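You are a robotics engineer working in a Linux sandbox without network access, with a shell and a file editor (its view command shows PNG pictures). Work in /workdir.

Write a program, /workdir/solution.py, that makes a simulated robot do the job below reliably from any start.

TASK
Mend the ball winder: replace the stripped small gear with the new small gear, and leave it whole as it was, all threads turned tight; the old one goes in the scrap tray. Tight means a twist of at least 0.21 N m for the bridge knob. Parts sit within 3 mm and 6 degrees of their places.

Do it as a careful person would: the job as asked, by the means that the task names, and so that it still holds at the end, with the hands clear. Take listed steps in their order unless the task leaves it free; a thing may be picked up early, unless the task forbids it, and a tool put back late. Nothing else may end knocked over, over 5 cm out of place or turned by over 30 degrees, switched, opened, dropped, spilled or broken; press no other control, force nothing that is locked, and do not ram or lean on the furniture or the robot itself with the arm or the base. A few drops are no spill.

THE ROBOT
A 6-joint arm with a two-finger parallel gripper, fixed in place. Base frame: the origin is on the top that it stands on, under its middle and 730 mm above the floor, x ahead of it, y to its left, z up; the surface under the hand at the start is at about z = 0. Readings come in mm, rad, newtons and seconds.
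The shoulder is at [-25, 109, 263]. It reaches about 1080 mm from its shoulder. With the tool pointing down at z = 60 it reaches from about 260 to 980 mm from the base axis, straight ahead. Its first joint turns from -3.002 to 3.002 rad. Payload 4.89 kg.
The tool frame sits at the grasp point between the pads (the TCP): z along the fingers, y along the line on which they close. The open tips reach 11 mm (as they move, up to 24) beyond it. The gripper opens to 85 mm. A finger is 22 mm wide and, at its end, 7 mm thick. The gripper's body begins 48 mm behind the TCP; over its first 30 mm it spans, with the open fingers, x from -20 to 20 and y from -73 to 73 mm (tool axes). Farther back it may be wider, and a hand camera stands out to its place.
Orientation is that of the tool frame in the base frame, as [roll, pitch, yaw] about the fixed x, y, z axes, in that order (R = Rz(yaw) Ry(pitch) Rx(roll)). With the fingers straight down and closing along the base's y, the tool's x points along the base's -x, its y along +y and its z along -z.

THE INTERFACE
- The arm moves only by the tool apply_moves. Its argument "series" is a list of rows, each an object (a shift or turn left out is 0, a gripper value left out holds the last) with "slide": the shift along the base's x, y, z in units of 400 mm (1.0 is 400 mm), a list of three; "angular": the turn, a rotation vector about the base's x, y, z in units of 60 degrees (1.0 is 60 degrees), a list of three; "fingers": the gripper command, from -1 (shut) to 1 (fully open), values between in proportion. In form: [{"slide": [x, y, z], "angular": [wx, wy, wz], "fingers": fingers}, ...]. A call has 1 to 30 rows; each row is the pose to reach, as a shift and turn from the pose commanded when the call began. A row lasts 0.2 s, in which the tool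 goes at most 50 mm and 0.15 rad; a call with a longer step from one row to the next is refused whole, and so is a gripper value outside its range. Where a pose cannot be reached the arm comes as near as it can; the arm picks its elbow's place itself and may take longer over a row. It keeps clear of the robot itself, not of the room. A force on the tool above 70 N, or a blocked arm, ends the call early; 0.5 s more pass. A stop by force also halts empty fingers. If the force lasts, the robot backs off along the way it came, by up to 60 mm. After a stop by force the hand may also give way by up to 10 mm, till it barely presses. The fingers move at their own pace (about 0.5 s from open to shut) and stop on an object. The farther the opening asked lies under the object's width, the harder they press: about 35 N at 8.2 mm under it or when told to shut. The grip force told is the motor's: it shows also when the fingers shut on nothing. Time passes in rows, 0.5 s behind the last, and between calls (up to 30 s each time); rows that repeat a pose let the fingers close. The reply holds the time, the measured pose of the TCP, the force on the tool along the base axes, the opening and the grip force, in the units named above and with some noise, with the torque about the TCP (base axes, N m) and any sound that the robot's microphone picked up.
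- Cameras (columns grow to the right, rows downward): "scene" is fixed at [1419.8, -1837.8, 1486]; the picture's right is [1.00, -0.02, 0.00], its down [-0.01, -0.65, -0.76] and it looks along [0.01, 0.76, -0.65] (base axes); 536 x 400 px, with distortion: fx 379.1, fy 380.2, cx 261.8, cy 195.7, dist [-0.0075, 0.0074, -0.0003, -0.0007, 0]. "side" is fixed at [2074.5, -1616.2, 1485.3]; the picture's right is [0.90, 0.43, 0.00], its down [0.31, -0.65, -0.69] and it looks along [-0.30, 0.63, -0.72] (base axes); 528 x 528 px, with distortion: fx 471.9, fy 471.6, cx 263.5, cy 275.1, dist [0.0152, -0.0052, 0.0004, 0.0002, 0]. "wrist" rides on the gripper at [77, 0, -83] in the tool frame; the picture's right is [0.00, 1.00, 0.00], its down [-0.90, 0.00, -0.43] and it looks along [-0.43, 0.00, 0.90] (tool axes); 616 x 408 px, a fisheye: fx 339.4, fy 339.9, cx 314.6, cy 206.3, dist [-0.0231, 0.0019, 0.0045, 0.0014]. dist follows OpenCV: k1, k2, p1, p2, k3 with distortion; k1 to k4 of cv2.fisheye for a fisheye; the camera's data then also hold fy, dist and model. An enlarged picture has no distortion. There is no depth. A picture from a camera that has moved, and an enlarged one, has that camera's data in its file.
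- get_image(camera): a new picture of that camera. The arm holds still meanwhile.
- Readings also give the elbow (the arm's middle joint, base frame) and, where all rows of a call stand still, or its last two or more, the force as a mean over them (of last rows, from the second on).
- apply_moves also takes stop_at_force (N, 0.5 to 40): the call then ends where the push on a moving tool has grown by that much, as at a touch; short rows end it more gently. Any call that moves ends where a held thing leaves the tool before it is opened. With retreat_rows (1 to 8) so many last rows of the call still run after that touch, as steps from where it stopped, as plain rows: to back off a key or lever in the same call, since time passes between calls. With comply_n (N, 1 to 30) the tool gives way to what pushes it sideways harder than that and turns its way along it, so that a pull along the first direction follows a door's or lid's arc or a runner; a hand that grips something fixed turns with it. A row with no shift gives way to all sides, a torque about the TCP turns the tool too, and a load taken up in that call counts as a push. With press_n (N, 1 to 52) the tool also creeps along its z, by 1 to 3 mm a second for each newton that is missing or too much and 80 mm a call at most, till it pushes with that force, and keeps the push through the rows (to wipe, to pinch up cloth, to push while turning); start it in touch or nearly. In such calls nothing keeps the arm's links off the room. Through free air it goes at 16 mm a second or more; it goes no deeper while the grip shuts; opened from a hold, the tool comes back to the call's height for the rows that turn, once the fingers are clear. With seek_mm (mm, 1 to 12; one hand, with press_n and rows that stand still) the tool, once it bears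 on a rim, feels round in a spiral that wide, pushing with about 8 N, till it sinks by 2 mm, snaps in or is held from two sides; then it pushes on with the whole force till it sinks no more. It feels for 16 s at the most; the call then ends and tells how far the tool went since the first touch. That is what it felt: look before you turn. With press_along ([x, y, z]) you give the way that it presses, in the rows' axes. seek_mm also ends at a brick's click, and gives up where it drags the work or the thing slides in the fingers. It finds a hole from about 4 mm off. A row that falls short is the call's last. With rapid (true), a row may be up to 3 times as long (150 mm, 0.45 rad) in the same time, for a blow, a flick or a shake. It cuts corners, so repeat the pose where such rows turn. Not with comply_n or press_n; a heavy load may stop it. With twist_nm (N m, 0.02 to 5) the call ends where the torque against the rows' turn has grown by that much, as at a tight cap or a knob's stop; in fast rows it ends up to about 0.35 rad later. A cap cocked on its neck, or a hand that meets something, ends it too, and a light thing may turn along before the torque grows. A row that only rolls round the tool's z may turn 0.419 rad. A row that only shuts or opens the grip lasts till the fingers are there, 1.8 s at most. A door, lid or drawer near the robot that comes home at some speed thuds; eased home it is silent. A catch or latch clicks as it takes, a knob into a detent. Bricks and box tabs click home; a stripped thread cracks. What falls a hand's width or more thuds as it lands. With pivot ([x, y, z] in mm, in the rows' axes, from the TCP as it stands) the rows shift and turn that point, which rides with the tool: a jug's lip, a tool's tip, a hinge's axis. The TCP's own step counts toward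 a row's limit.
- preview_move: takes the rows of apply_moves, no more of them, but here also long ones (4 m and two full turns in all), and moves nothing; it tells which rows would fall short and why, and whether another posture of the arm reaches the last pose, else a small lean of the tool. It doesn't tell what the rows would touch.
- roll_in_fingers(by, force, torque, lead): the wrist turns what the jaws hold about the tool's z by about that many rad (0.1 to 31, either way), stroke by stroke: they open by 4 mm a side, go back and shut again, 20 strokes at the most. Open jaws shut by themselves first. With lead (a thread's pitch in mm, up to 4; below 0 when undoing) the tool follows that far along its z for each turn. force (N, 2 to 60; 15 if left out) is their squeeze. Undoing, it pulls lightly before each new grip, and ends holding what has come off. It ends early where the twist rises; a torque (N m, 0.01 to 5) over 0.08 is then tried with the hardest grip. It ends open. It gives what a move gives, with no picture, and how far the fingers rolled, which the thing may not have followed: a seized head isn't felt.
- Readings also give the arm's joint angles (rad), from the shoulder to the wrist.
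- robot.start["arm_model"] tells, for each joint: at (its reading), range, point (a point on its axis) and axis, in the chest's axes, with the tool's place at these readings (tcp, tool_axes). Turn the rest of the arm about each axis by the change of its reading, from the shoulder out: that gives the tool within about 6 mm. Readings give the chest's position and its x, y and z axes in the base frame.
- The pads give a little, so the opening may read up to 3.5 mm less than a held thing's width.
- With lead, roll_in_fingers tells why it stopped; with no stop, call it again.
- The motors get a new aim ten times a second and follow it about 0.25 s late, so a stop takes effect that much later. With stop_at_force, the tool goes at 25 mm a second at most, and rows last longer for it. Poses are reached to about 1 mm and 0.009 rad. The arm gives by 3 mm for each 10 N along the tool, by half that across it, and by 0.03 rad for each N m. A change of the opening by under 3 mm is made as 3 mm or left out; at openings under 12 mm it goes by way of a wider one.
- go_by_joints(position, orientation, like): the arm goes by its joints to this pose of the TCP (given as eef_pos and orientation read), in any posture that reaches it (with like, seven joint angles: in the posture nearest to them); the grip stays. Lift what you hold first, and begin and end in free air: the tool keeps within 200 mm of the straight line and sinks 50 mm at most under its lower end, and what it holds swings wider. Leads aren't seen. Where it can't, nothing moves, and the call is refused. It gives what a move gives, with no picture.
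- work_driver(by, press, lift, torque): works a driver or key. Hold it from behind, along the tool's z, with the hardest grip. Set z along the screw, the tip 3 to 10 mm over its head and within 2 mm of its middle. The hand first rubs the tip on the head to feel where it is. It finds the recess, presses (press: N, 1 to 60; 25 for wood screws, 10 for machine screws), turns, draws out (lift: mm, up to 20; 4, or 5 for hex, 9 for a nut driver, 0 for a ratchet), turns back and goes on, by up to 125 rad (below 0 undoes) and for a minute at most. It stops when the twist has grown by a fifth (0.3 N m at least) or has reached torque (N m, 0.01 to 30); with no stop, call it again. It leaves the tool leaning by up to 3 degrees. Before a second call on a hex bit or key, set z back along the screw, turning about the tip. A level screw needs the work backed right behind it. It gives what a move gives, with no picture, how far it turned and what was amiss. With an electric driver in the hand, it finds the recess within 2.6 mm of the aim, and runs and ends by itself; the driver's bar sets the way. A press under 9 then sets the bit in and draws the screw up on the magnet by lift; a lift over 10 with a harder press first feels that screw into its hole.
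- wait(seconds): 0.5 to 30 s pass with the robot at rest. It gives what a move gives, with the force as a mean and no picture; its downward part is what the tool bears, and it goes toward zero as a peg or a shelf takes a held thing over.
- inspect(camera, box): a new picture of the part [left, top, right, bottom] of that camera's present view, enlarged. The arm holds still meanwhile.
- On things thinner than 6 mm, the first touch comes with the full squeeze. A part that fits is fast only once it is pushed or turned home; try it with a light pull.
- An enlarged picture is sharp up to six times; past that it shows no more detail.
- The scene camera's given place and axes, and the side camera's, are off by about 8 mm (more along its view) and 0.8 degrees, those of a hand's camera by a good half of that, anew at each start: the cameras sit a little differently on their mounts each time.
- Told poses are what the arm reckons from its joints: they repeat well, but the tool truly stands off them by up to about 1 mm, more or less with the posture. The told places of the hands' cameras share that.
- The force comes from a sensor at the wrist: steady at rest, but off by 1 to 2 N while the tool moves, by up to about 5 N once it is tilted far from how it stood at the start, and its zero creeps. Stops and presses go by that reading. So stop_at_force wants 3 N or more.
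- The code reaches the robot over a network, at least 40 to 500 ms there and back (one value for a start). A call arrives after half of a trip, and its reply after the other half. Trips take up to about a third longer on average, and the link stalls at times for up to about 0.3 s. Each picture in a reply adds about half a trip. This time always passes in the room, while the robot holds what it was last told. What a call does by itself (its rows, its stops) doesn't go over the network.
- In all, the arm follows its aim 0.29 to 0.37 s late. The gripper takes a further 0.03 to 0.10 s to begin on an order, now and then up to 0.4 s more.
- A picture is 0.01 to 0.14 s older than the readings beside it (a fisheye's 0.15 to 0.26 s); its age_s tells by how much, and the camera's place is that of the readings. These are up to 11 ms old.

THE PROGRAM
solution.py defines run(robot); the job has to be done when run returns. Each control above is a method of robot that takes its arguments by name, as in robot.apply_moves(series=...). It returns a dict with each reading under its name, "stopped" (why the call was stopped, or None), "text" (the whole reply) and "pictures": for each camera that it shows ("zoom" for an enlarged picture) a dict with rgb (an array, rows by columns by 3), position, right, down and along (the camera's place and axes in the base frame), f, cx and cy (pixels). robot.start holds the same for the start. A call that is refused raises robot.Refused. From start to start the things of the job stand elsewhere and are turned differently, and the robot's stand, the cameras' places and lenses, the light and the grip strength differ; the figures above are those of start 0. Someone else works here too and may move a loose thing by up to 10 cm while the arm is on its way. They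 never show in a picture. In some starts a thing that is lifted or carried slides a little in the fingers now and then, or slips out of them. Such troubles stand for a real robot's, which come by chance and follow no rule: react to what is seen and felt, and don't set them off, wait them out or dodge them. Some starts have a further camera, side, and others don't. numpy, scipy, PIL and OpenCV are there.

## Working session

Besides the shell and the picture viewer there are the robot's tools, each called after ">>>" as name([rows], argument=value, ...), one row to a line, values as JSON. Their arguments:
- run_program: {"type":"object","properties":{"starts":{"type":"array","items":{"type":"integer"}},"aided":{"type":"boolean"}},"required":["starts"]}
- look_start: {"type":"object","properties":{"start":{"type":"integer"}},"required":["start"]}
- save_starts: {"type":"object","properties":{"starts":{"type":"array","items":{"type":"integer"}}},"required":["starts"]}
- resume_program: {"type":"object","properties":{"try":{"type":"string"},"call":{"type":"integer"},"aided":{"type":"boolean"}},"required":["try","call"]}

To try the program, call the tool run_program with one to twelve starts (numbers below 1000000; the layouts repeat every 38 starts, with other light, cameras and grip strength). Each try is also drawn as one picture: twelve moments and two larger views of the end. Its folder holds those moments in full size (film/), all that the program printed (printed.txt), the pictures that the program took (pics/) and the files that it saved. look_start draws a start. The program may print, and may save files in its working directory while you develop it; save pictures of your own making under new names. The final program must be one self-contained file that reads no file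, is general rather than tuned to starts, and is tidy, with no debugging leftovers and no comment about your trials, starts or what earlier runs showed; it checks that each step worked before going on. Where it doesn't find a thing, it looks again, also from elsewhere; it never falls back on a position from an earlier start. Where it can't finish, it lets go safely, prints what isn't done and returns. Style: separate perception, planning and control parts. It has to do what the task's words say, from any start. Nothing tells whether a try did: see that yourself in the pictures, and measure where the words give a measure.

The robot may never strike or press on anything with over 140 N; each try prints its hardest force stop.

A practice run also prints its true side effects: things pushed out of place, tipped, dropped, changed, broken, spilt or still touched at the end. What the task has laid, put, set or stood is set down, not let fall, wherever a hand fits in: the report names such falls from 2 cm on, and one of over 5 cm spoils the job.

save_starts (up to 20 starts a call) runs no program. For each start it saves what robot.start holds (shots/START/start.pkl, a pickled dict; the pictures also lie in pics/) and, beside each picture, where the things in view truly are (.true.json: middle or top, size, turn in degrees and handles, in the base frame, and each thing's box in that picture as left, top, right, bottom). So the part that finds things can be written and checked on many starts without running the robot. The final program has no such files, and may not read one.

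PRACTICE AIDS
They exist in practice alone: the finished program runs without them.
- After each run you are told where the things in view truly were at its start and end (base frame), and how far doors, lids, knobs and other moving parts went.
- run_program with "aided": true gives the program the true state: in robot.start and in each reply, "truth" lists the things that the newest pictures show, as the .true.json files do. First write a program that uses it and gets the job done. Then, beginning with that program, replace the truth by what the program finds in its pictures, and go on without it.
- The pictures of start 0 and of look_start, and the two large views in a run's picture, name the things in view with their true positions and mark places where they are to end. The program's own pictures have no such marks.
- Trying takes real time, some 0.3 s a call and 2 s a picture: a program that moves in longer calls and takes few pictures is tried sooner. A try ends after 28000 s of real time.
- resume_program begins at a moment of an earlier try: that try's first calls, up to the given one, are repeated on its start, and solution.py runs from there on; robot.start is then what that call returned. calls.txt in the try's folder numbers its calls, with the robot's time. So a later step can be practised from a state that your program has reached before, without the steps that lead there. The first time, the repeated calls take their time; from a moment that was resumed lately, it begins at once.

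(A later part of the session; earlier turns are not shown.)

View /tmp/m.png

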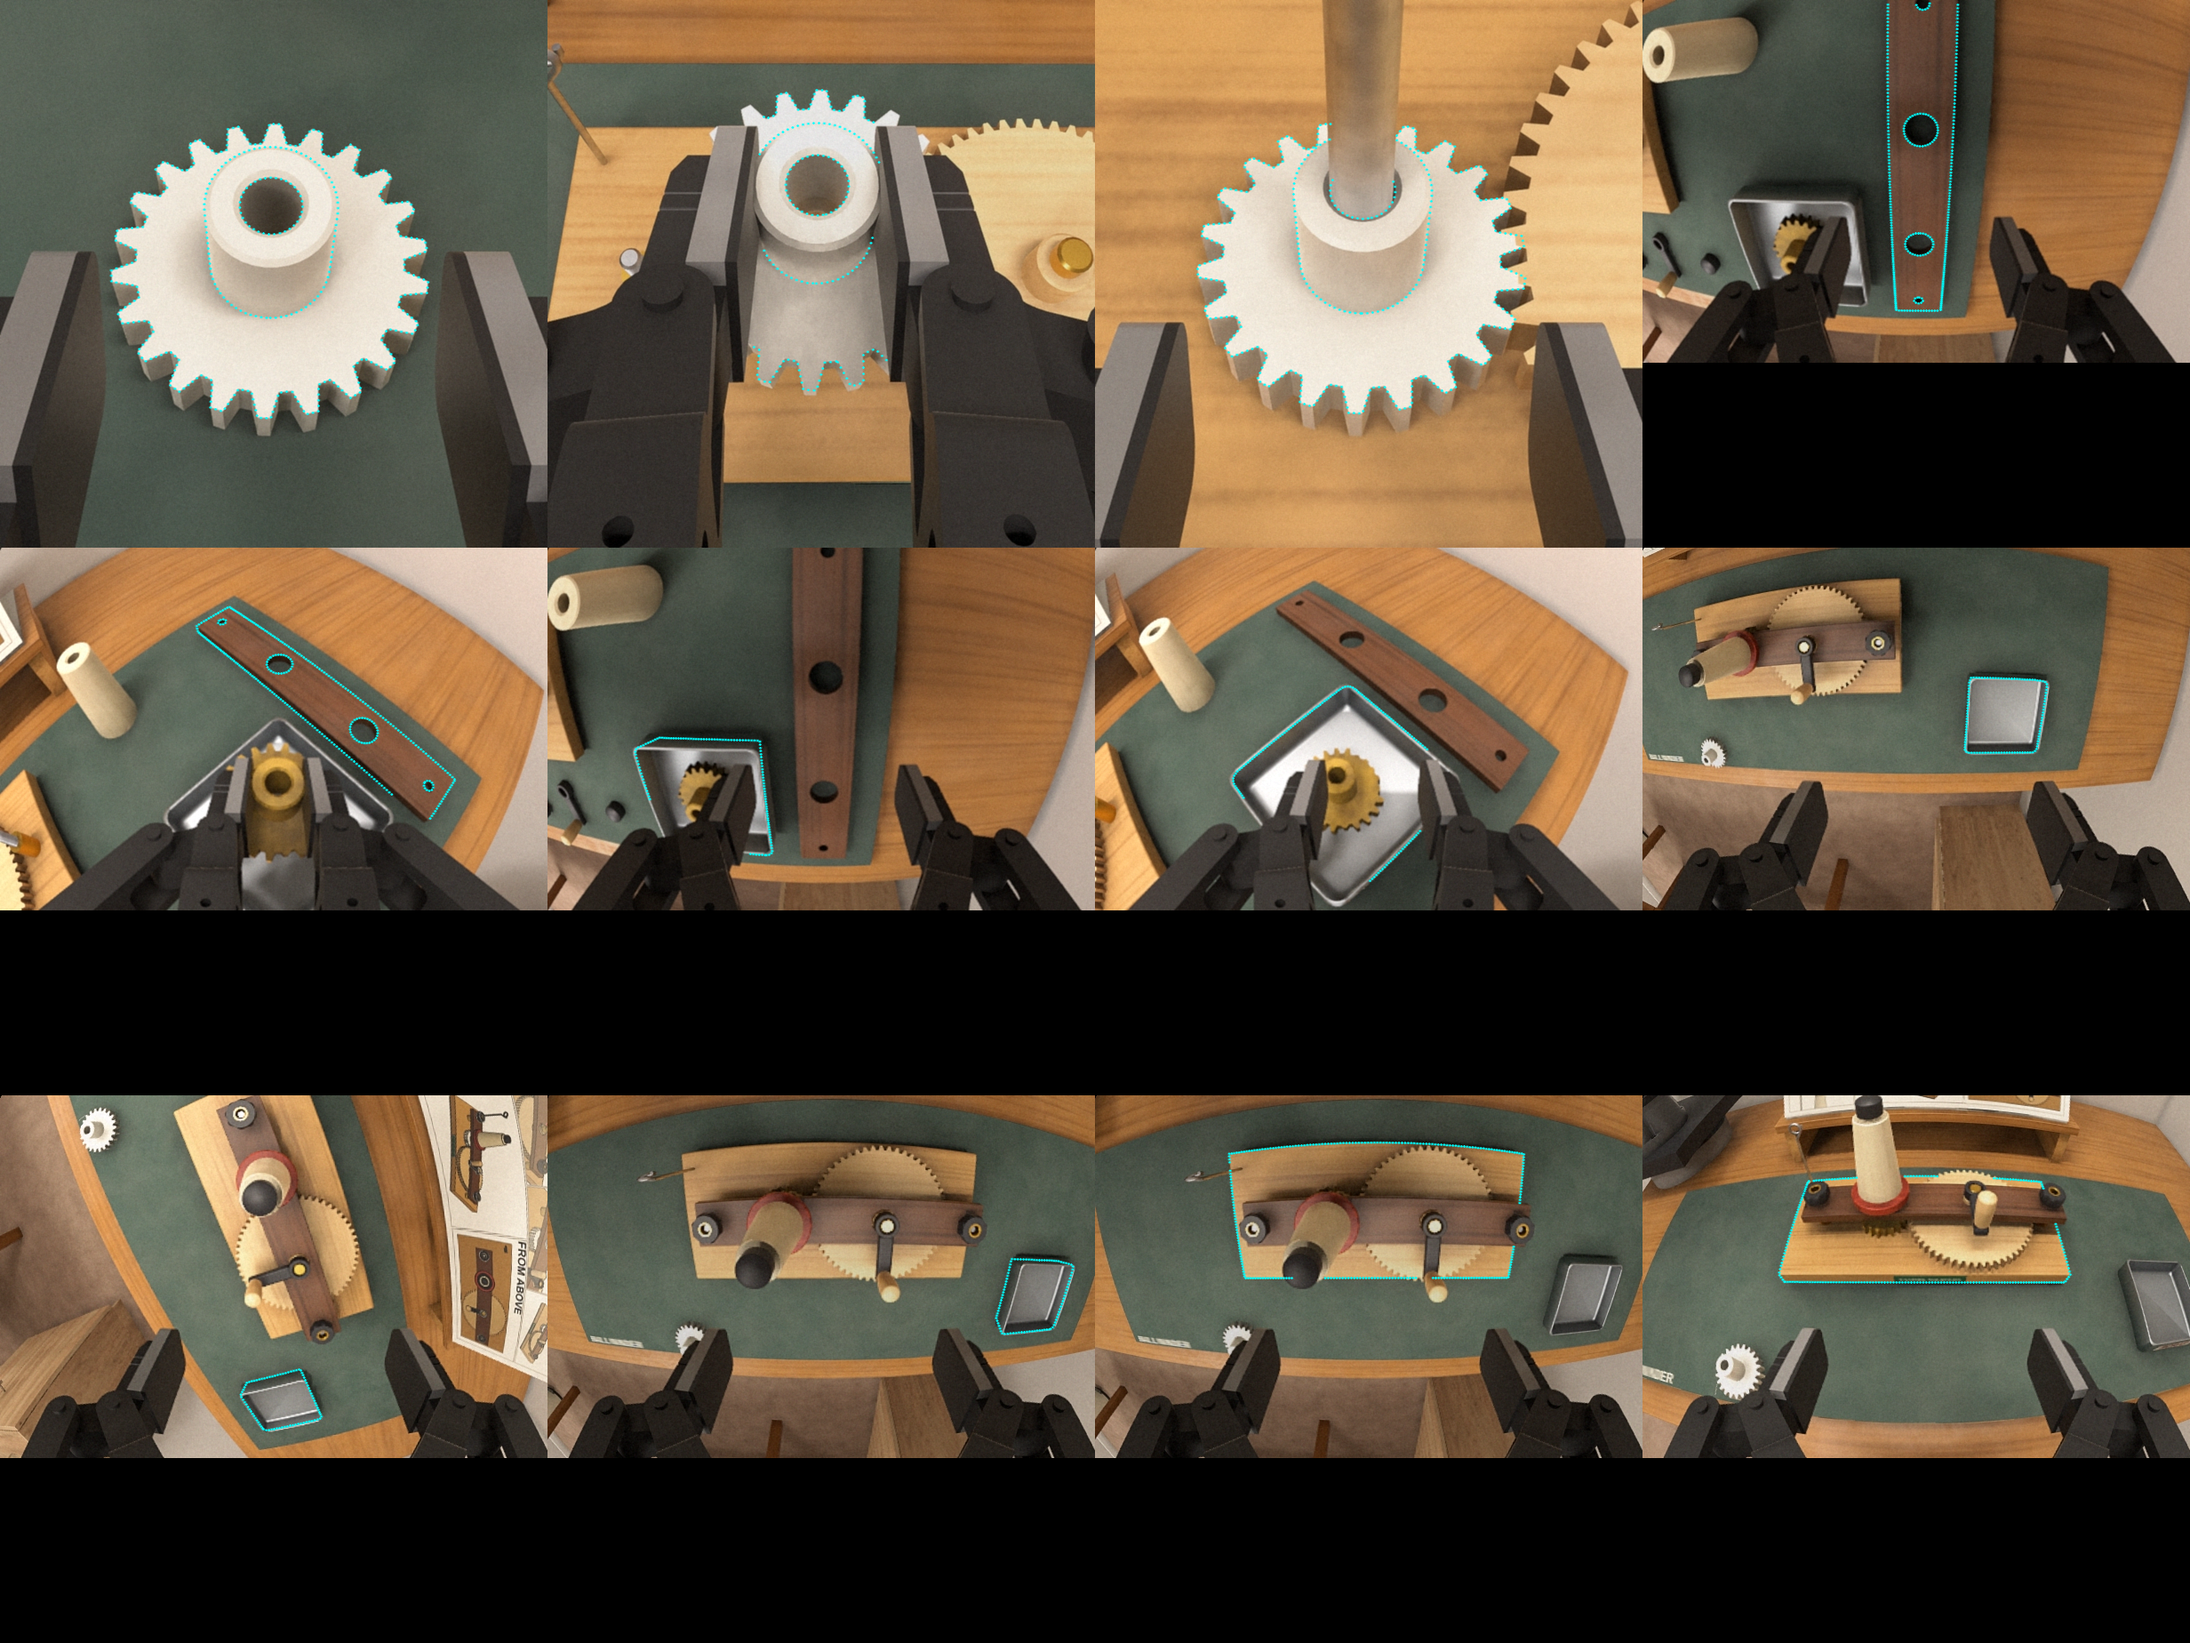

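```bash
cd /workdir; ls; ls src dev runs shots | head -120; cat src/a_geometry.py
```

```text
dev
pics
runs
shots
solution.py
src
start0
dev:
base.py
e1.py
ik.py
lib.py
mont.py
mount0.pkl
mount8.pkl
shapefit.py
t1.py
t2.py
t3.py
t4.py

runs:
003_start0
004_start0
005_start0
006_start0
007_start0
008_start0
009_start0
010_start0
011_start8
012_start8
013_start8
014_start8
015_start8
016_start8
017_start8
018_start8
019_start8
020_start8
021_start1
021_start10
021_start11
021_start12
021_start13
021_start2
021_start3
021_start4
021_start5
021_start6
021_start7
021_start9

shots:
0
1
10
11
12
13
14
15
16
17
18
19
2
20
21
22
23
24
25
26
27
28
29
3
30
31
32
33
34
35
36
37
4
5
6
7
8
9

src:
a_geometry.py
b_shapes.py
c_perception.py
"""Mend the ball winder: swap its stripped small gear for the new one.

The file has five parts: geometry, the shapes of the things, perception, planning and control.
Lengths are in mm and forces in N. A pose is a 4 x 4 matrix in the robot's base frame.
"""
from dataclasses import dataclass
from functools import lru_cache

import cv2
import numpy as np
from scipy.spatial import ConvexHull
from scipy.spatial.transform import Rotation

# ======================================================================================
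# Geometry
# ======================================================================================

UP = np.array([0.0, 0.0, 1.0])


def unit(vectors):
    return vectors / (np.linalg.norm(vectors, axis=-1, keepdims=True) + 1e-12)


def shift(x=0.0, y=0.0, z=0.0):
    pose = np.eye(4)
    pose[:3, 3] = x, y, z
    return pose


def twist(rotvec):
    pose = np.eye(4)
    pose[:3, :3] = Rotation.from_rotvec(rotvec).as_matrix()
    return pose


def turn(axis, degrees):
    return twist(np.radians(degrees) * np.eye(3)["xyz".index(axis)])


def nudge(step):
    """The pose of a shift and a rotation vector, given as six numbers."""
    return shift(*step[:3]) @ twist(step[3:])


def inverse(pose):
    return np.linalg.inv(pose)


def apply(pose, points):
    return np.asarray(points, float) @ pose[:3, :3].T + pose[:3, 3]


def origin(pose):
    return pose[:3, 3].copy()


def raised(pose, height):
    return shift(z=height) @ pose


def heading(pose):
    """The direction of a pose's x axis seen from above, in degrees."""
    return np.degrees(np.arctan2(pose[1, 0], pose[0, 0]))


def lean(pose):
    """The angle between a pose's z axis and the vertical, in degrees."""
    return np.degrees(np.arccos(np.clip(pose[2, 2], -1, 1)))


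def wrapped(degrees, period=360.0):
    return (degrees + period / 2) % period - period / 2


def between(start, end):
    """The shift and the rotation vector, in base axes, that lead from one pose to another."""
    return origin(end) - origin(start), Rotation.from_matrix(end[:3, :3] @ start[:3, :3].T).as_rotvec()


def moved(pose, slide, rotvec=(0, 0, 0)):
    """A pose shifted, and turned about its own origin, in base axes."""
    return shift(*(origin(pose) + slide)) @ twist(rotvec) @ shift(*-origin(pose)) @ pose


def blend(start, end, share):
    slide, rotvec = between(start, end)
    return moved(start, share * slide, share * rotvec)


def apart(first, second):
    """The level distance between two poses."""
    return np.linalg.norm(first[:2, 3] - second[:2, 3])


def circle(radius, z, at=(0, 0), count=48):
    angle = np.linspace(0, 2 * np.pi, count, endpoint=False)
    return np.c_[at[0] + radius * np.cos(angle), at[1] + radius * np.sin(angle), np.full(count, float(z))]


class Piece:
    """A convex solid. Its outline is used for fitting unless it is only a rough bound."""

    def __init__(self, points, rough=False):
        hull = ConvexHull(points)
        self.points = hull.points[hull.vertices]
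        self.planes = np.unique(hull.equations.round(3), axis=0)
        self.rough = rough

    def hides(self, points, eye, grown):
        """Which of the sight lines from the points to the eye pass through the solid."""
        start = points @ self.planes[:, :3].T + self.planes[:, 3] - grown
        slope = (eye - points) @ self.planes[:, :3].T + 1e-9
        crossing = -start / slope
        enters = np.where(slope < 0, crossing, 0).max(axis=1, initial=0)
        leaves = np.where(slope > 0, crossing, 1).min(axis=1, initial=1)
        return enters < leaves

    def skin(self, spacing=5.0):
        """Points all over the surface."""
        low, high = self.points.min(axis=0), self.points.max(axis=0)
        axes = [np.linspace(a, b, int((b - a) / spacing) + 2) for a, b in zip(low, high)]
        grid = np.stack(np.meshgrid(*axes), axis=-1).reshape(-1, 3)
        depth = (grid @ self.planes[:, :3].T + self.planes[:, 3]).max(axis=1)
        return np.vstack([self.points, grid[(depth < 0.5) & (depth > -spacing)]])


def lathe(profile, at=(0, 0), rough=False):
    """An upright solid of revolution from (radius, height) pairs."""
    return Piece(np.vstack([circle(radius, z, at, 16 if rough else 48) for radius, z in profile]), rough)


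def block(xs, ys, zs, bevel=0.0, rough=False):
    corners = np.array([(x, y, z) for x in xs for y in ys for z in zs], float)
    inward = bevel * np.sign(corners.mean(axis=0) - corners)
    return Piece(np.vstack([corners + inward * (1 - axis) for axis in np.eye(3)]), rough)


@dataclass(frozen=True, eq=False)
class Shape:
    """Convex pieces, and marks: closed lines on their surface that show as edges."""
    pieces: tuple
    marks: tuple = ()

    @property
    def points(self):
        return np.vstack([piece.points for piece in self.pieces])
```

```bash
cd /workdir; cat src/b_shapes.py; cat src/c_perception.py
```

```text
# ======================================================================================
# The things. Each stands on its own z = 0, round ones about their z axis.
# The winder's x runs from the tall shaft to the wooden gear, its y away from the front.
# ======================================================================================

MAT_THICKNESS = 9.0
TEETH = 22
SPINDLE_X, LEFT_STUD_X, RIGHT_STUD_X = 95.0, -68.0, 180.0

BASE = Shape((
    block((-110, 200), (-72, 72), (0, 25), bevel=1.0),
    lathe([(68, 25), (68, 37)], (SPINDLE_X, 0), rough=True),
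    lathe([(11, 37), (11, 61)], (SPINDLE_X, 0), rough=True),
    lathe([(6, 61), (6, 72)], (SPINDLE_X, 0), rough=True),
    lathe([(5, 25), (5, 156), (3.5, 167)], rough=True),
    lathe([(8, 25), (8, 47), (4, 69)], (LEFT_STUD_X, 0), rough=True),
    lathe([(8, 25), (8, 47), (4, 69)], (RIGHT_STUD_X, 0), rough=True),
    lathe([(3, 25), (3, 105)], (-97.5, 58), rough=True),
    lathe([(12, 105), (12, 128)], (-97.5, 58), rough=True),
))
BRIDGE = Shape((block((-84, 196), (-22, 22), (0, 10), bevel=1.0),))
CAP = Shape((lathe([(11, 0), (11, 13), (6, 16)]),))
CONE = Shape((lathe([(22, 0), (16, 82.5), (14.5, 84)]),))
PLATTER = Shape((lathe([(28, 0), (29, 1), (29, 9), (28, 10)]),))
KNOB = Shape((lathe([(13.5, 0), (13.5, 18)]),))
CRANK = Shape((lathe([(11, 0), (11, 12)]), block((-7, 7), (-50, -8), (3, 10)), lathe([(7, 10), (7, 49)], (0, -45))))
GEAR = Shape((lathe([(22, 0), (22, 12)], rough=True), lathe([(11, 12), (11, 36)])))


def fingertip(opening):
    """How far the fingertips stand beyond the TCP."""
    return np.sqrt(57.5 ** 2 - (opening / 2 - 5.7) ** 2) - 33


@lru_cache(maxsize=None)
def hand(opening):
    """The gripper, its camera and the wrist in the tool frame."""
    tip, gap = fingertip(opening), opening / 2
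    knuckle = 62 + 0.13 * opening
    pieces = [
        block((-20, 20), (-38, 38), (-103, -48), rough=True),
        lathe([(38, -103), (38, -150), (48, -190), (48, -290)], rough=True),
        block((-53, -31), (-15, 15), (-121, -84), rough=True),
        Piece([(x, y, z) for x, z in ((75, -116), (97, -105), (86, -84), (65, -94), (35, -125), (35, -100))
               for y in (-14, 14)], rough=True),
    ]
    for side in (-1, 1):
        finger = [(gap, tip), (gap + 7, tip), (gap + 14, tip - 18), (gap + 16, tip - 45), (gap, tip - 45)]
        links = [(gap + 2, tip - 42), (gap + 23, tip - 42), (knuckle, -66), (knuckle, -80), (10, -80), (10, -55)]
        pieces.append(Piece([(x, side * y, z) for y, z in finger for x in (-11.5, 11.5)], rough=True))
        pieces.append(Piece([(x, side * y, z) for y, z in links for x in (-18, 18)], rough=True))
    return Shape(tuple(pieces))


# ======================================================================================
# Perception
# ======================================================================================

class View:
    """A picture of the wrist camera. `mount` corrects the camera's told pose."""

    def __init__(self, picture, tool, opening, mount):
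        self.rgb = np.asarray(picture["rgb"], np.uint8)
        left, _, right = np.linalg.svd(np.c_[picture["right"], picture["down"], picture["along"]])
        self.told = shift(*picture["position"])
        self.told[:3, :3] = left @ right
        self.focal = np.array([picture["f"], picture.get("fy", picture["f"])])
        self.centre = np.array([picture["cx"], picture["cy"]])
        self.fisheye = list(picture["dist"]) if picture.get("model") == "fisheye" else None
        self.tool, self.opening, self.mount = tool, opening, mount
        smooth = cv2.GaussianBlur(self.rgb.astype(np.float32), (0, 0), 0.9 if self.fisheye else 1.5)
        self.lab = cv2.cvtColor(smooth / 255, cv2.COLOR_RGB2Lab) * np.float32([1, 1.3, 1])
        self.logs = np.log(cv2.GaussianBlur(smooth, (0, 0), 1.0) + 4)

    @property
    def camera(self):
        return self.told @ self.mount

    def project(self, points, camera=None):
        local = apply(inverse(self.camera if camera is None else camera), points)
        if not self.fisheye:
            return self.centre + self.focal * local[:, :2] / np.maximum(local[:, 2:], 1e-3)
        radius = np.linalg.norm(local[:, :2], axis=1) + 1e-9
        angle = np.arctan2(radius, local[:, 2])
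        bent = angle * np.polyval([*self.fisheye[::-1], 1], angle ** 2)
        return self.centre + self.focal * local[:, :2] * (bent / radius)[:, None]

    def contains(self, pixels, border=3):
        return ((pixels > border) & (pixels < np.array(self.rgb.shape[1::-1]) - 1 - border)).all(axis=1)

    def visible(self, points, others=()):
        """Which points are hidden neither by the hand nor by the other (shape, pose) pairs."""
        shown = self.contains(self.project(points))
        blockers = [(hand(round(self.opening)), self.tool, 1.0)] + [(*other, -0.4) for other in others]
        for shape, pose, grown in blockers:
            local, eye = apply(inverse(pose), points), apply(inverse(pose), origin(self.camera))
            for piece in shape.pieces:
                if (piece.planes[:, :3] @ eye + piece.planes[:, 3]).max() > 15:
                    shown[shown] = ~piece.hides(local[shown], eye, grown)
        return shown


def sample(image, pixels):
    pixels = np.float32(pixels)
    return cv2.remap(image, pixels[..., 0], pixels[..., 1], cv2.INTER_LINEAR, borderMode=cv2.BORDER_REPLICATE)


def outline(piece, pose, eye):
    """The closed line on a piece that bounds it as seen from above, in the piece's frame."""
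    points = apply(pose, piece.points) - eye
    flat = points[:, :2] / np.maximum(-points[:, 2:], 1.0)
    return piece.points[cv2.convexHull(np.float32(flat * 1000), returnPoints=False).ravel()]


def edge_points(view, shape, pose, others):
    """Visible points, evenly spaced in the picture, on a shape's edges, and the edges' directions."""
    eye = origin(view.camera)
    points, directions = [], []
    for line in [outline(piece, pose, eye) for piece in shape.pieces if not piece.rough] + list(shape.marks):
        legs = np.roll(line, -1, axis=0) - line
        rays = unit(apply(pose, line) - eye)
        lengths = view.focal[0] * np.linalg.norm(np.roll(rays, -1, axis=0) - rays, axis=1)
        ends = np.cumsum(lengths)
        stations = np.arange(1.0, ends[-1], 3.0 if view.fisheye else 6.0)
        leg = np.searchsorted(ends, stations)
        points.append(line[leg] + legs[leg] * (1 - (ends[leg] - stations) / lengths[leg])[:, None])
        directions.append(unit(legs[leg]))
    points, directions = np.vstack(points), np.vstack(directions)
    placed = apply(pose, points)
    shown = view.visible(placed + 2.0 * unit(eye - placed), [(shape, pose), *others])
    return points[shown], directions[shown]


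@dataclass
class Edges:
    """Points of a shape, each with the nearby edge of a picture that it should lie on."""
    view: View
    points: np.ndarray
    normals: np.ndarray
    targets: np.ndarray
    noise: np.ndarray
    strength: np.ndarray

    def misses(self, pose, camera):
        """The distances to the edges, in units of the noise to be expected."""
        pixels = self.view.project(apply(pose, self.points), camera)
        return ((pixels - self.targets) * self.normals).sum(axis=1) / self.noise


def match_edges(view, shape, pose, others, reach):
    """Search across a shape's projected edges, `reach` mm to either side, for the picture's edges."""
    points, directions = edge_points(view, shape, pose, others)
    if len(points) < 8:
        return None
    pixels = view.project(apply(pose, points))
    along = unit(view.project(apply(pose, points + 0.1 * directions)) - pixels)
    normals = np.c_[along[:, 1], -along[:, 0]]
    scale = view.focal[0] / np.linalg.norm(apply(pose, points) - origin(view.camera), axis=1)
    span = np.maximum(reach * scale, 2.5)
    offsets = np.arange(-np.ceil(span.max()) - 2, np.ceil(span.max()) + 2.1, 0.5)
    across = pixels[:, None] + offsets[:, None] * normals[:, None]
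    profile = sum(sample(view.lab, across + side * along[:, None]) for side in (-1.5, 0, 1.5)) / 3
    steep = np.linalg.norm(profile[:, 4:] - profile[:, :-4], axis=2) / 2
    offsets, rows = offsets[2:-2], np.arange(len(points))
    crest = (steep > np.roll(steep, 1, axis=1)) & (steep >= np.roll(steep, -1, axis=1))
    crest[:, [0, -1]] = False
    merit = crest * np.sqrt(steep) * np.exp(-(offsets / span[:, None]) ** 2)
    best = np.clip(merit.argmax(axis=1), 1, len(offsets) - 2)
    before, peak, after = (steep[rows, best + k] for k in (-1, 0, 1))
    found = offsets[best] + np.clip(0.25 * (after - before) / np.maximum(2 * peak - before - after, 1e-6), -0.5, 0.5)
    strength = np.clip((peak - 0.6) / 1.5, 0, 1) * crest[rows, best]
    return Edges(view, points, normals, pixels + found[:, None] * normals, np.hypot(0.35, 0.15 * scale), strength)


@dataclass
class Fit:
    pose: np.ndarray
    support: float
    mount: np.ndarray


def fit_edges(views, shapes, pose, freedom, reaches, others=(), pivot=None, mount_freedom=(0,) * 6):
    """Move a group of shapes until its edges lie on those of the pictures.

    `shapes` holds (shape, pose in the group) pairs. `freedom` tells how far the group may be off,
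    in mm and degrees along and about the axes of `pivot`; `mount_freedom` the same for the camera.
    `support` in the result is the share of visible edge points that the pictures confirm.
    """
    spread = np.r_[freedom, mount_freedom] * np.tile(np.repeat([1, np.pi / 180], 3), 2)
    free = np.flatnonzero(spread)
    pivot = pose if pivot is None else pivot
    relative, first_mount = inverse(pivot) @ pose, views[0].mount

    def unpack(values):
        step = np.zeros(12)
        step[free] = values * spread[free]
        return pivot @ nudge(step[:6]) @ relative, first_mount @ nudge(step[6:])

    def misses(values):
        group, mount = unpack(values)
        return np.concatenate([edges.misses(group @ place, edges.view.told @ mount) for edges, place in matches])

    values, support = np.zeros(len(free)), 0.0
    for reach in reaches:
        group, mount = unpack(values)
        placed = [(shape, group @ place) for shape, place in shapes]
        matches = []
        for view in views:
            view.mount = mount
            for index, (shape, place) in enumerate(shapes):
                edges = match_edges(view, shape, group @ place, [*others, *placed[:index], *placed[index + 1:]], reach)
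                matches += [(edges, place)] if edges else []
        if not matches:
            return Fit(pose, 0.0, first_mount)
        strength = np.concatenate([edges.strength for edges, _ in matches])
        slopes = np.stack([misses(values + step) - misses(values) for step in 1e-3 * np.eye(len(free))], axis=1) / 1e-3
        for width in np.geomspace(max(3 * reach, 1.5), max(0.6 * reach, 1.0), 6):
            errors = misses(values)
            weighted = slopes.T * (0.1 * strength / (1 + (errors / width) ** 2) ** 2)
            values = values - np.linalg.solve(weighted @ slopes + np.eye(len(free)), weighted @ errors + values)
        support = np.mean((np.abs(misses(values)) < 2.5) * strength)
    return Fit(unpack(values)[0], support, unpack(values)[1])
```

```bash
cd /workdir; cat dev/base.py; cat dev/lib.py; cat dev/ik.py
```

```text
import numpy as np, cv2, pickle
from scipy.spatial.transform import Rotation as Rot
DOWN=np.diag([-1.,1.,-1.])
def Rz(a): return Rot.from_euler('z',a).as_matrix()
def Ry(a): return Rot.from_euler('y',a).as_matrix()
def Rx(a): return Rot.from_euler('x',a).as_matrix()
class Arm:
    def __init__(s,robot):
        s.r=robot; s.last=robot.start; s.n=0; s.sync()
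    def sync(s): s.cp=s.p; s.cR=s.R
    @property
    def p(s): return np.array(s.last['eef_pos'],float)
    @property
    def R(s): return Rot.from_euler('xyz',s.last['orientation']).as_matrix()
    def call(s,name,**k):
        o=getattr(s.r,name)(**k)
        if 'eef_pos' in o: s.last=o
        if name=='roll_in_fingers': s.sync()
        if name=='apply_moves' and 'out of reach' in o['text']: s.show('REACH'); print(o.keys()); raise RuntimeError('reach')
        if o.get('stopped') and 'left the tool' in o['stopped']: s.show('LOST'); raise RuntimeError('lost')
        if o.get('stopped') and not ('stop_at_force' in k or 'twist_nm' in k or name=='roll_in_fingers' or 'press_n' in k): s.show('STOP'); raise RuntimeError('stop')
        return o
    def show(s,tag,o=None):
        o=o or s.last
        print(tag,'|',' ; '.join(l for l in o['text'].split('\n') if not l.startswith(('elbow','chest','joint'))).replace('orientation','o').replace('gripper_force','gf').replace('eef_pos','p').replace('ft_force','f'))
    def move(s,p,R=None,step=40.,astep=0.14,fingers=None,hold=0,**k):
        p=np.array(p,float); R=s.cR if R is None else R
        while True:
            d=p-s.cp
            w=Rot.from_matrix(R@s.cR.T).as_rotvec()
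            n=int(max(1,np.ceil(max(np.linalg.norm(d)/step,np.linalg.norm(w)/astep))))
            m=min(n,30-hold)
            rows=[dict(slide=list(d*i/n/400),angular=list(w*i/n/(np.pi/3))) for i in range(1,m+1)]
            rows+= [dict(rows[-1]) for _ in range(hold)]
            if fingers is not None:
                for r in rows: r['fingers']=fingers/85*2-1
            o=s.call('apply_moves',series=rows,**k)
            if o['stopped']:
                t=np.clip((s.p-s.cp)@d/max(d@d,1e-9),0,1); s.cp=s.cp+t*d
                t=np.clip(Rot.from_matrix(s.R@s.cR.T).as_rotvec()@w/max(w@w,1e-9),0,1); s.cR=Rot.from_rotvec(w*t).as_matrix()@s.cR
            elif 'comply_n' in k or 'press_n' in k: s.sync()
            else: s.cp=s.cp+d*m/n; s.cR=Rot.from_rotvec(w*m/n).as_matrix()@s.cR
            if m==n or o['stopped']: return o
    def grip(s,w):
        f=float(np.clip(w/85*2-1,-1,1))
        return s.call('apply_moves',series=[dict(fingers=f)])
    def pic(s,tag,cam='wrist',box=None):
        o=s.r.get_image(camera=cam) if box is None else s.r.inspect(camera=cam,box=box)
        P=o['pictures']; P=P.get('zoom') if box is not None else P[cam]
        d=dict(P); d['eef']=s.p; d['R']=s.R; d['truth']=o.get('truth'); d['width']=s.last['width']
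        pickle.dump(d,open(f'v_{s.n:03d}_{tag}.pkl','wb')); s.n+=1
        return P
def truth(o,name):
    return [t for t in (o.get('truth') or []) if t['name']==name]
def proj_fish(P,X):
    d=np.array(X)-P['position']; c=np.array([d@P['right'],d@P['down'],d@P['along']])
    r=np.hypot(c[0],c[1]); th=np.arctan2(r,c[2]); return np.array([P['cx'],P['cy']])+P['f']*th*c[:2]/r
def proj_pin(P,X):
    d=np.array(X)-P['position']; c=np.array([d@P['right'],d@P['down'],d@P['along']])
    return np.array([P['cx'],P['cy']])+P['f']*c[:2]/c[2]
def reach(w): return 11+np.sqrt(57.5**2-(37-(85.4-w)/2)**2)-44
def zoom_at(a,tag,X,half=70):
    R=a.R; P=dict(position=a.p+R@[77,0,-83],right=R@[0,1,0],down=R@[-.9032,0,-.4292],along=R@[-.4292,0,.9032],f=339.4,cx=314.6,cy=206.3)
    q=proj_fish(P,X); q=np.clip(q,[half,half],[616-half,408-half])
    return a.pic(tag,box=[int(q[0]-half),int(q[1]-half),int(q[0]+half),int(q[1]+half)])
SIDE=dict(position=np.array([2074.5, -1616.2, 1485.3]),right=np.array([0.9033, 0.4291, 0.0]),down=np.array([0.3086, -0.6497, -0.6947]),along=np.array([-0.2981, 0.6275, -0.7193]),f=471.9,cx=263.5,cy=275.1)
def side_at(a,tag,X,half=35):
    q=proj_pin(SIDE,X)
    return a.pic(tag,cam='side',box=[int(q[0]-half),int(q[1]-half),int(q[0]+half),int(q[1]+half)])
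def tr(a,*names):
    for n in names:
        for t in truth(a.last,n): print('   TRUE',n,t.get('centre'),t['yaw'],t.get('tilt'),t.get('foot_top_z'))

TH=np.radians(55); TILT=Ry(TH)@DOWN
def tilt_tcp(x,y,zc,w,R=TILT): return np.array([x,y,zc])+11*R[:,0]-reach(w)*R[:,2]
V=lambda *a: np.array(a,float)
UP=V(0,0,1)

def yawR(deg): return Rz(np.radians(deg))@DOWN
def brief(a,tag):
    o=a.last
    print(tag,o['clock'],'p',a.p,'yaw %.1f'%np.degrees(np.arctan2(-a.R[1,0],-a.R[0,0])),'f',o.get('mean force',o['ft_force']),'t',o['torque'],'w',o['width'],o['gripper_force'],o.get('heard',''),(o['stopped'] or '')[:60])
def unscrew(a,x,y):
    z=96.
    a.move([x,y,150],yawR(25),fingers=38); a.move([x,y,z],step=15,hold=1)
    for i in range(45):
        a.grip(0); 
        if i<3: brief(a,'grip')
        z+=1.25*130/360
        a.move([x,y,z+1.0],yawR(155),astep=0.14 if 0 else 0.149,hold=2); brief(a,f'turn{i}')
        if i>=8:
            a.move([x,y,z+2.5],hold=2); brief(a,'  pull')
            if a.last['mean force'][2]>-3: break
            a.move([x,y,z])
        a.grip(38); a.move([x,y,z],yawR(25),astep=0.149)
    return z

def rows_call(a,poses,**k):
    rows=[]
    for p,R,w in poses:
        r=dict(slide=list((p-a.cp)/400),angular=list(R/(np.pi/3)*UP))
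        if w is not None: r['fingers']=w/85*2-1
        rows.append(r)
    o=a.call('apply_moves',series=rows,**k)
    if o['stopped']: a.sync()
    else: a.cp=poses[-1][0]; a.cR=Rz(poses[-1][1])@a.cR
    return o
def stroke_off(a,x,y,z,sweep=np.radians(130)):
    n=int(np.ceil(sweep/0.41)); P=V(x,y,z); L=[]
    dz=1.25*sweep/2/np.pi
    L+=[(P,0,None),(P,0,38)]
    L+=[(P,-sweep*i/n,None) for i in range(1,n+1)]+[(P,-sweep,None),(P,-sweep,0),(P+UP*(dz+.5),-sweep,None)]
    L+=[(P+UP*(dz+.5),-sweep*i/n,None) for i in range(n-1,-1,-1)]
    L+=[(P+UP*(dz+3.5),0,None)]*2
    rows_call(a,L); return z+dz
def setdown(a,x,y,z,R=None):
    a.move([x,y,a.cp[2]],R,step=30); a.move([x,y,z+7],step=30); a.move([x,y,z-6],step=2,stop_at_force=4); brief(a,'set')
def stroke_on(a,x,y,z,sweep=np.radians(130),slow=False,first=False):
    n=int(np.ceil(sweep/0.41)); P=V(x,y,z); L=[]
    dz=1.25*sweep/2/np.pi
    L+=[(P,0,None),(P,0,38)]
    L+=[(P,sweep*i/n,None) for i in range(1,n+1)]+[(P,sweep,None),(P,sweep,0),(P-UP*(dz+1),sweep,None)]
    if slow:
        rows_call(a,L); a.move(a.cp,yawR(25),astep=0.08,twist_nm=0.12); return z-dz
    L+=[(P-UP*(dz+1),sweep*i/n,None) for i in range(n-1,-1,-1)]
    L+=[(P-UP*(dz+1),0,None)]*2
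    rows_call(a,L); return z-dz
import glob,pickle,sys,time
_src=''.join(open(f).read() for f in sorted(glob.glob('/workdir/src/[a-y]_*.py')))
open('/tmp/_all.py','w').write(_src)
exec(compile(_src,'/tmp/_all.py','exec'))
np.set_printoptions(precision=2,suppress=True,linewidth=200)
def load(f,mount=np.eye(4)):
    d=pickle.load(open(f,'rb')); T=shift(*d['eef']); T[:3,:3]=d['R']
    v=View(d,T,d['width'],mount); v.truth=d.get('truth'); v.name=f; v.extra=d; return v
def six(T): return np.r_[T[:3,3],np.degrees(Rotation.from_matrix(T[:3,:3]).as_rotvec())]
def overlay(v,items,k=2,handlines=False,others=()):
    im=cv2.resize(v.rgb,None,fx=k,fy=k,interpolation=cv2.INTER_CUBIC)
    for i,(s,p) in enumerate(items):
        pts,_=edge_points(v,s,p,[*items[:i],*items[i+1:],*others])
        for q in v.project(apply(p,pts)): cv2.circle(im,tuple(np.int32(((q+.5)*k-.5)*16)),12,(0,255,255),-1,cv2.LINE_AA,4)
    if handlines:
        for pc in hand(round(v.opening)).pieces[4:]:
            h=ConvexHull(pc.points)
            for t in h.simplices:
                for a,b in ((0,1),(1,2),(0,2)):
                    L=np.linspace(pc.points[t[a]],pc.points[t[b]],10); cv2.polylines(im,[np.int32(v.project(apply(v.tool,L))*k)],False,(255,0,255),1)
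    return im
def save(ims,cols=2,out='/tmp/m.png'):
    h=max(i.shape[0] for i in ims); w=max(i.shape[1] for i in ims); rows=(len(ims)+cols-1)//cols
    M=np.zeros((h*rows,w*cols,3),np.uint8)
    for n,i in enumerate(ims): M[n//cols*h:n//cols*h+i.shape[0],n%cols*w:n%cols*w+i.shape[1]]=i
    cv2.imwrite(out,M[:,:,::-1])
def true(v,name): return [t for t in v.truth or [] if t['name']==name]
import numpy as np,pickle
from scipy.spatial.transform import Rotation as Rot
from scipy.optimize import least_squares
class K:
    def __init__(s,st):
        m=st['arm_model']; s.q0=np.array(m['at']); s.P=np.array(m['point']); s.A=np.array(m['axis']); s.t=np.array(m['tcp']); s.R=np.array(m['tool_axes']).T
        s.c=np.array(st['chest position'])
    def fk(s,q):
        R=np.eye(3); t=np.zeros(3); pts=[]
        for i in range(7):
            pts.append(R@s.P[i]+t+s.c)
            r=Rot.from_rotvec(s.A[i]*(q[i]-s.q0[i])).as_matrix()
            t=t+R@(s.P[i]-r@s.P[i]); R=R@r
        return R@s.t+t+s.c,R@s.R,np.array(pts)
    def ik(s,p,R,q=None):
        q=s.q0 if q is None else q
        def f(q):
            a,b,_=s.fk(q); return np.r_[a-p,300*Rot.from_matrix(b@R.T).as_rotvec(),q[2]]
        o=least_squares(f,q); return o.x,np.linalg.norm(o.fun)
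DOWN=np.diag([-1.,1,-1])
if __name__=='__main__':
    np.set_printoptions(precision=2,suppress=True,linewidth=200)
    for n,p in [(1,(307.6,308,334)),(7,(309,315,361)),(5,(294,330,315)),(10,(244,330,315)),(1,(300,430,430)),(8,(380,230,220)),(8,(380,230,39)),(8,(265,362,130)),(7,(265,312,130)),(7,(265,380,270))]:
        st=pickle.load(open(f'shots/{n}/start.pkl','rb')); k=K(st); q,e=k.ik(np.array(p,float),DOWN); print(n,p,q,round(e,2),k.fk(q)[2][3],k.fk(q)[2][1])
    for n in range(38):
        st=pickle.load(open(f'shots/{n}/start.pkl','rb')); print(n,st['eef_pos'],np.array(st['joint angles']),st['elbow'],st['chest position'])
```

```bash
cd /workdir; cat dev/e1.py; cat dev/shapefit.py; ls runs/020_start8 | head -80; ls runs/021_start5
```

```text
CAM=V(77,0,-83); ALONG=V(-.4292,0,.9032); DN=V(-.9032,0,-.4292)
def aim(R,X,d,up=12):
    u=np.radians(up); ray=np.cos(u)*ALONG-np.sin(u)*DN
    return np.array(X)-R@(CAM+d*ray)
def run(robot):
    a=Arm(robot); brief(a,'start')
    a.move([a.p[0],a.p[1],max(430,a.p[2])],DOWN,fingers=85,hold=1); a.pic('rise')
    az=np.arctan2(a.p[1],a.p[0])
    a.move([300,430,430],hold=1); a.pic('look')
    s=truth(a.last,'platter')[0]['centre']; S=V(s[0],s[1],0)
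    W=lambda u,v,z: S+V(v,u,z)
    views=[(yawR(0),W(-150,45,9),400),(yawR(0),W(230,45,9),400),(yawR(-70),W(45,0,40),330),(yawR(70),W(45,0,40),330),(yawR(0),W(45,0,40),300),(TILT,W(45,0,40),330)]
    for i,(R,X,d) in enumerate(views):
        p=aim(R,X,d); print(p.round())
        a.move(p,R,step=50,astep=.149,hold=1); a.pic(f'cal{i}'); brief(a,'v')
exec(open('/workdir/dev/lib.py').read())
from scipy.optimize import least_squares
from scipy.spatial import cKDTree
def dense(v,shape,pose):
    eye=origin(v.camera); L=[]
    for line in [outline(p,pose,eye) for p in shape.pieces if not p.rough]+list(shape.marks):
        nxt=np.roll(line,-1,axis=0)
        for a,b in zip(line,nxt):
            n=int(np.linalg.norm(b-a)/2)+1; s=np.linspace(a,b,n+1); L.append(np.stack([s[:-1],s[1:]],1))
    L=np.vstack(L); A=v.project(apply(pose,L[:,0])); B=v.project(apply(pose,L[:,1])); return A,B
def sd(A,B,q):
    d=B-A; l=(d*d).sum(1)+1e-9
    t=np.clip(((q[:,None]-A)*d).sum(2)/l,0,1); e=q[:,None]-(A+t[...,None]*d); D=np.linalg.norm(e,axis=2); k=D.argmin(1); r=np.arange(len(q))
    return D[r,k]*np.sign(e[r,k,0]*d[k,1]-e[r,k,1]*d[k,0])
def shapefit(fn,p0,obs,sig=0.7,reaches=(1.5,0.8,0.5)):
    names=list(p0); x0=np.array([p0[k] for k in names],float); x=x0.copy()
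    obs=[list(o) for o in obs]
    for o in obs: o[1]=fit_edges([o[0]],[(fn(**p0),np.eye(4))],o[1],o[2],(3,2,1),others=o[3] if len(o)>3 else ()).pose
    for reach in reaches:
        S=fn(**dict(zip(names,x))); E=[match_edges(o[0],S,o[1],o[3] if len(o)>3 else (),reach) for o in obs]
        sp=[np.array(o[2])*np.r_[1,1,1,[np.pi/180]*3] for o in obs]; idx=[np.flatnonzero(s) for s in sp]
        def poses(z):
            out=[];k=len(x)
            for o,s,i in zip(obs,sp,idx):
                st=np.zeros(6); st[i]=z[k:k+len(i)]*s[i]; k+=len(i); out.append(o[1]@nudge(st))
            return out
        def f(z):
            S=fn(**dict(zip(names,z[:len(x)]))); r=[(z[:len(x)]-x0)/sig,z[len(x):]]
            for o,e,P in zip(obs,E,poses(z)):
                k=e.strength>0.5; r.append(sd(*dense(o[0],S,P),e.targets[k])/e.noise[k]*1.5)
            return np.concatenate(r)
        z=least_squares(f,np.r_[x,np.zeros(sum(map(len,idx)))],loss='cauchy',diff_step=None,x_scale=1,max_nfev=12,jac=lambda z:np.stack([(f(z+0.02*d)-f0)/0.02 for f0 in [f(z)] for d in np.eye(len(z))],1)).x
        for o,P in zip(obs,poses(z)): o[1]=P
        x=z[:len(x)]
    print({k:round(float(v),2) for k,v in zip(names,x)})
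    S=fn(**dict(zip(names,x)))
    for o in obs: print('   ',o[0].name[14:],six(o[1]),round(fit_edges([o[0]],[(S,np.eye(4))],o[1],o[2],(1.5,),others=o[3] if len(o)>3 else ()).support,2))
    return [overlay(o[0],[(S,o[1])],k=1,others=o[3] if len(o)>3 else ()) for o in obs]
calls.txt
film
film.png
pics
printed.txt
solution.py
v_000_k.pkl
v_001_k.pkl
v_002_k.pkl
v_003_k.pkl
v_004_k.pkl
v_005_k.pkl
v_006_k.pkl
v_007_platter.pkl
v_008_platter.pkl
v_009_platter.pkl
v_010_cone.pkl
v_011_cone.pkl
v_012_cone.pkl
v_013_cap.pkl
v_014_cap.pkl
v_015_cap.pkl
v_016_cap.pkl
calls.txt
film
film.png
pics
printed.txt
solution.py
v_000_rise.pkl
v_001_look.pkl
v_002_cal0.pkl
v_003_cal1.pkl
v_004_cal2.pkl
v_005_cal3.pkl
v_006_cal4.pkl
v_007_cal5.pkl
```

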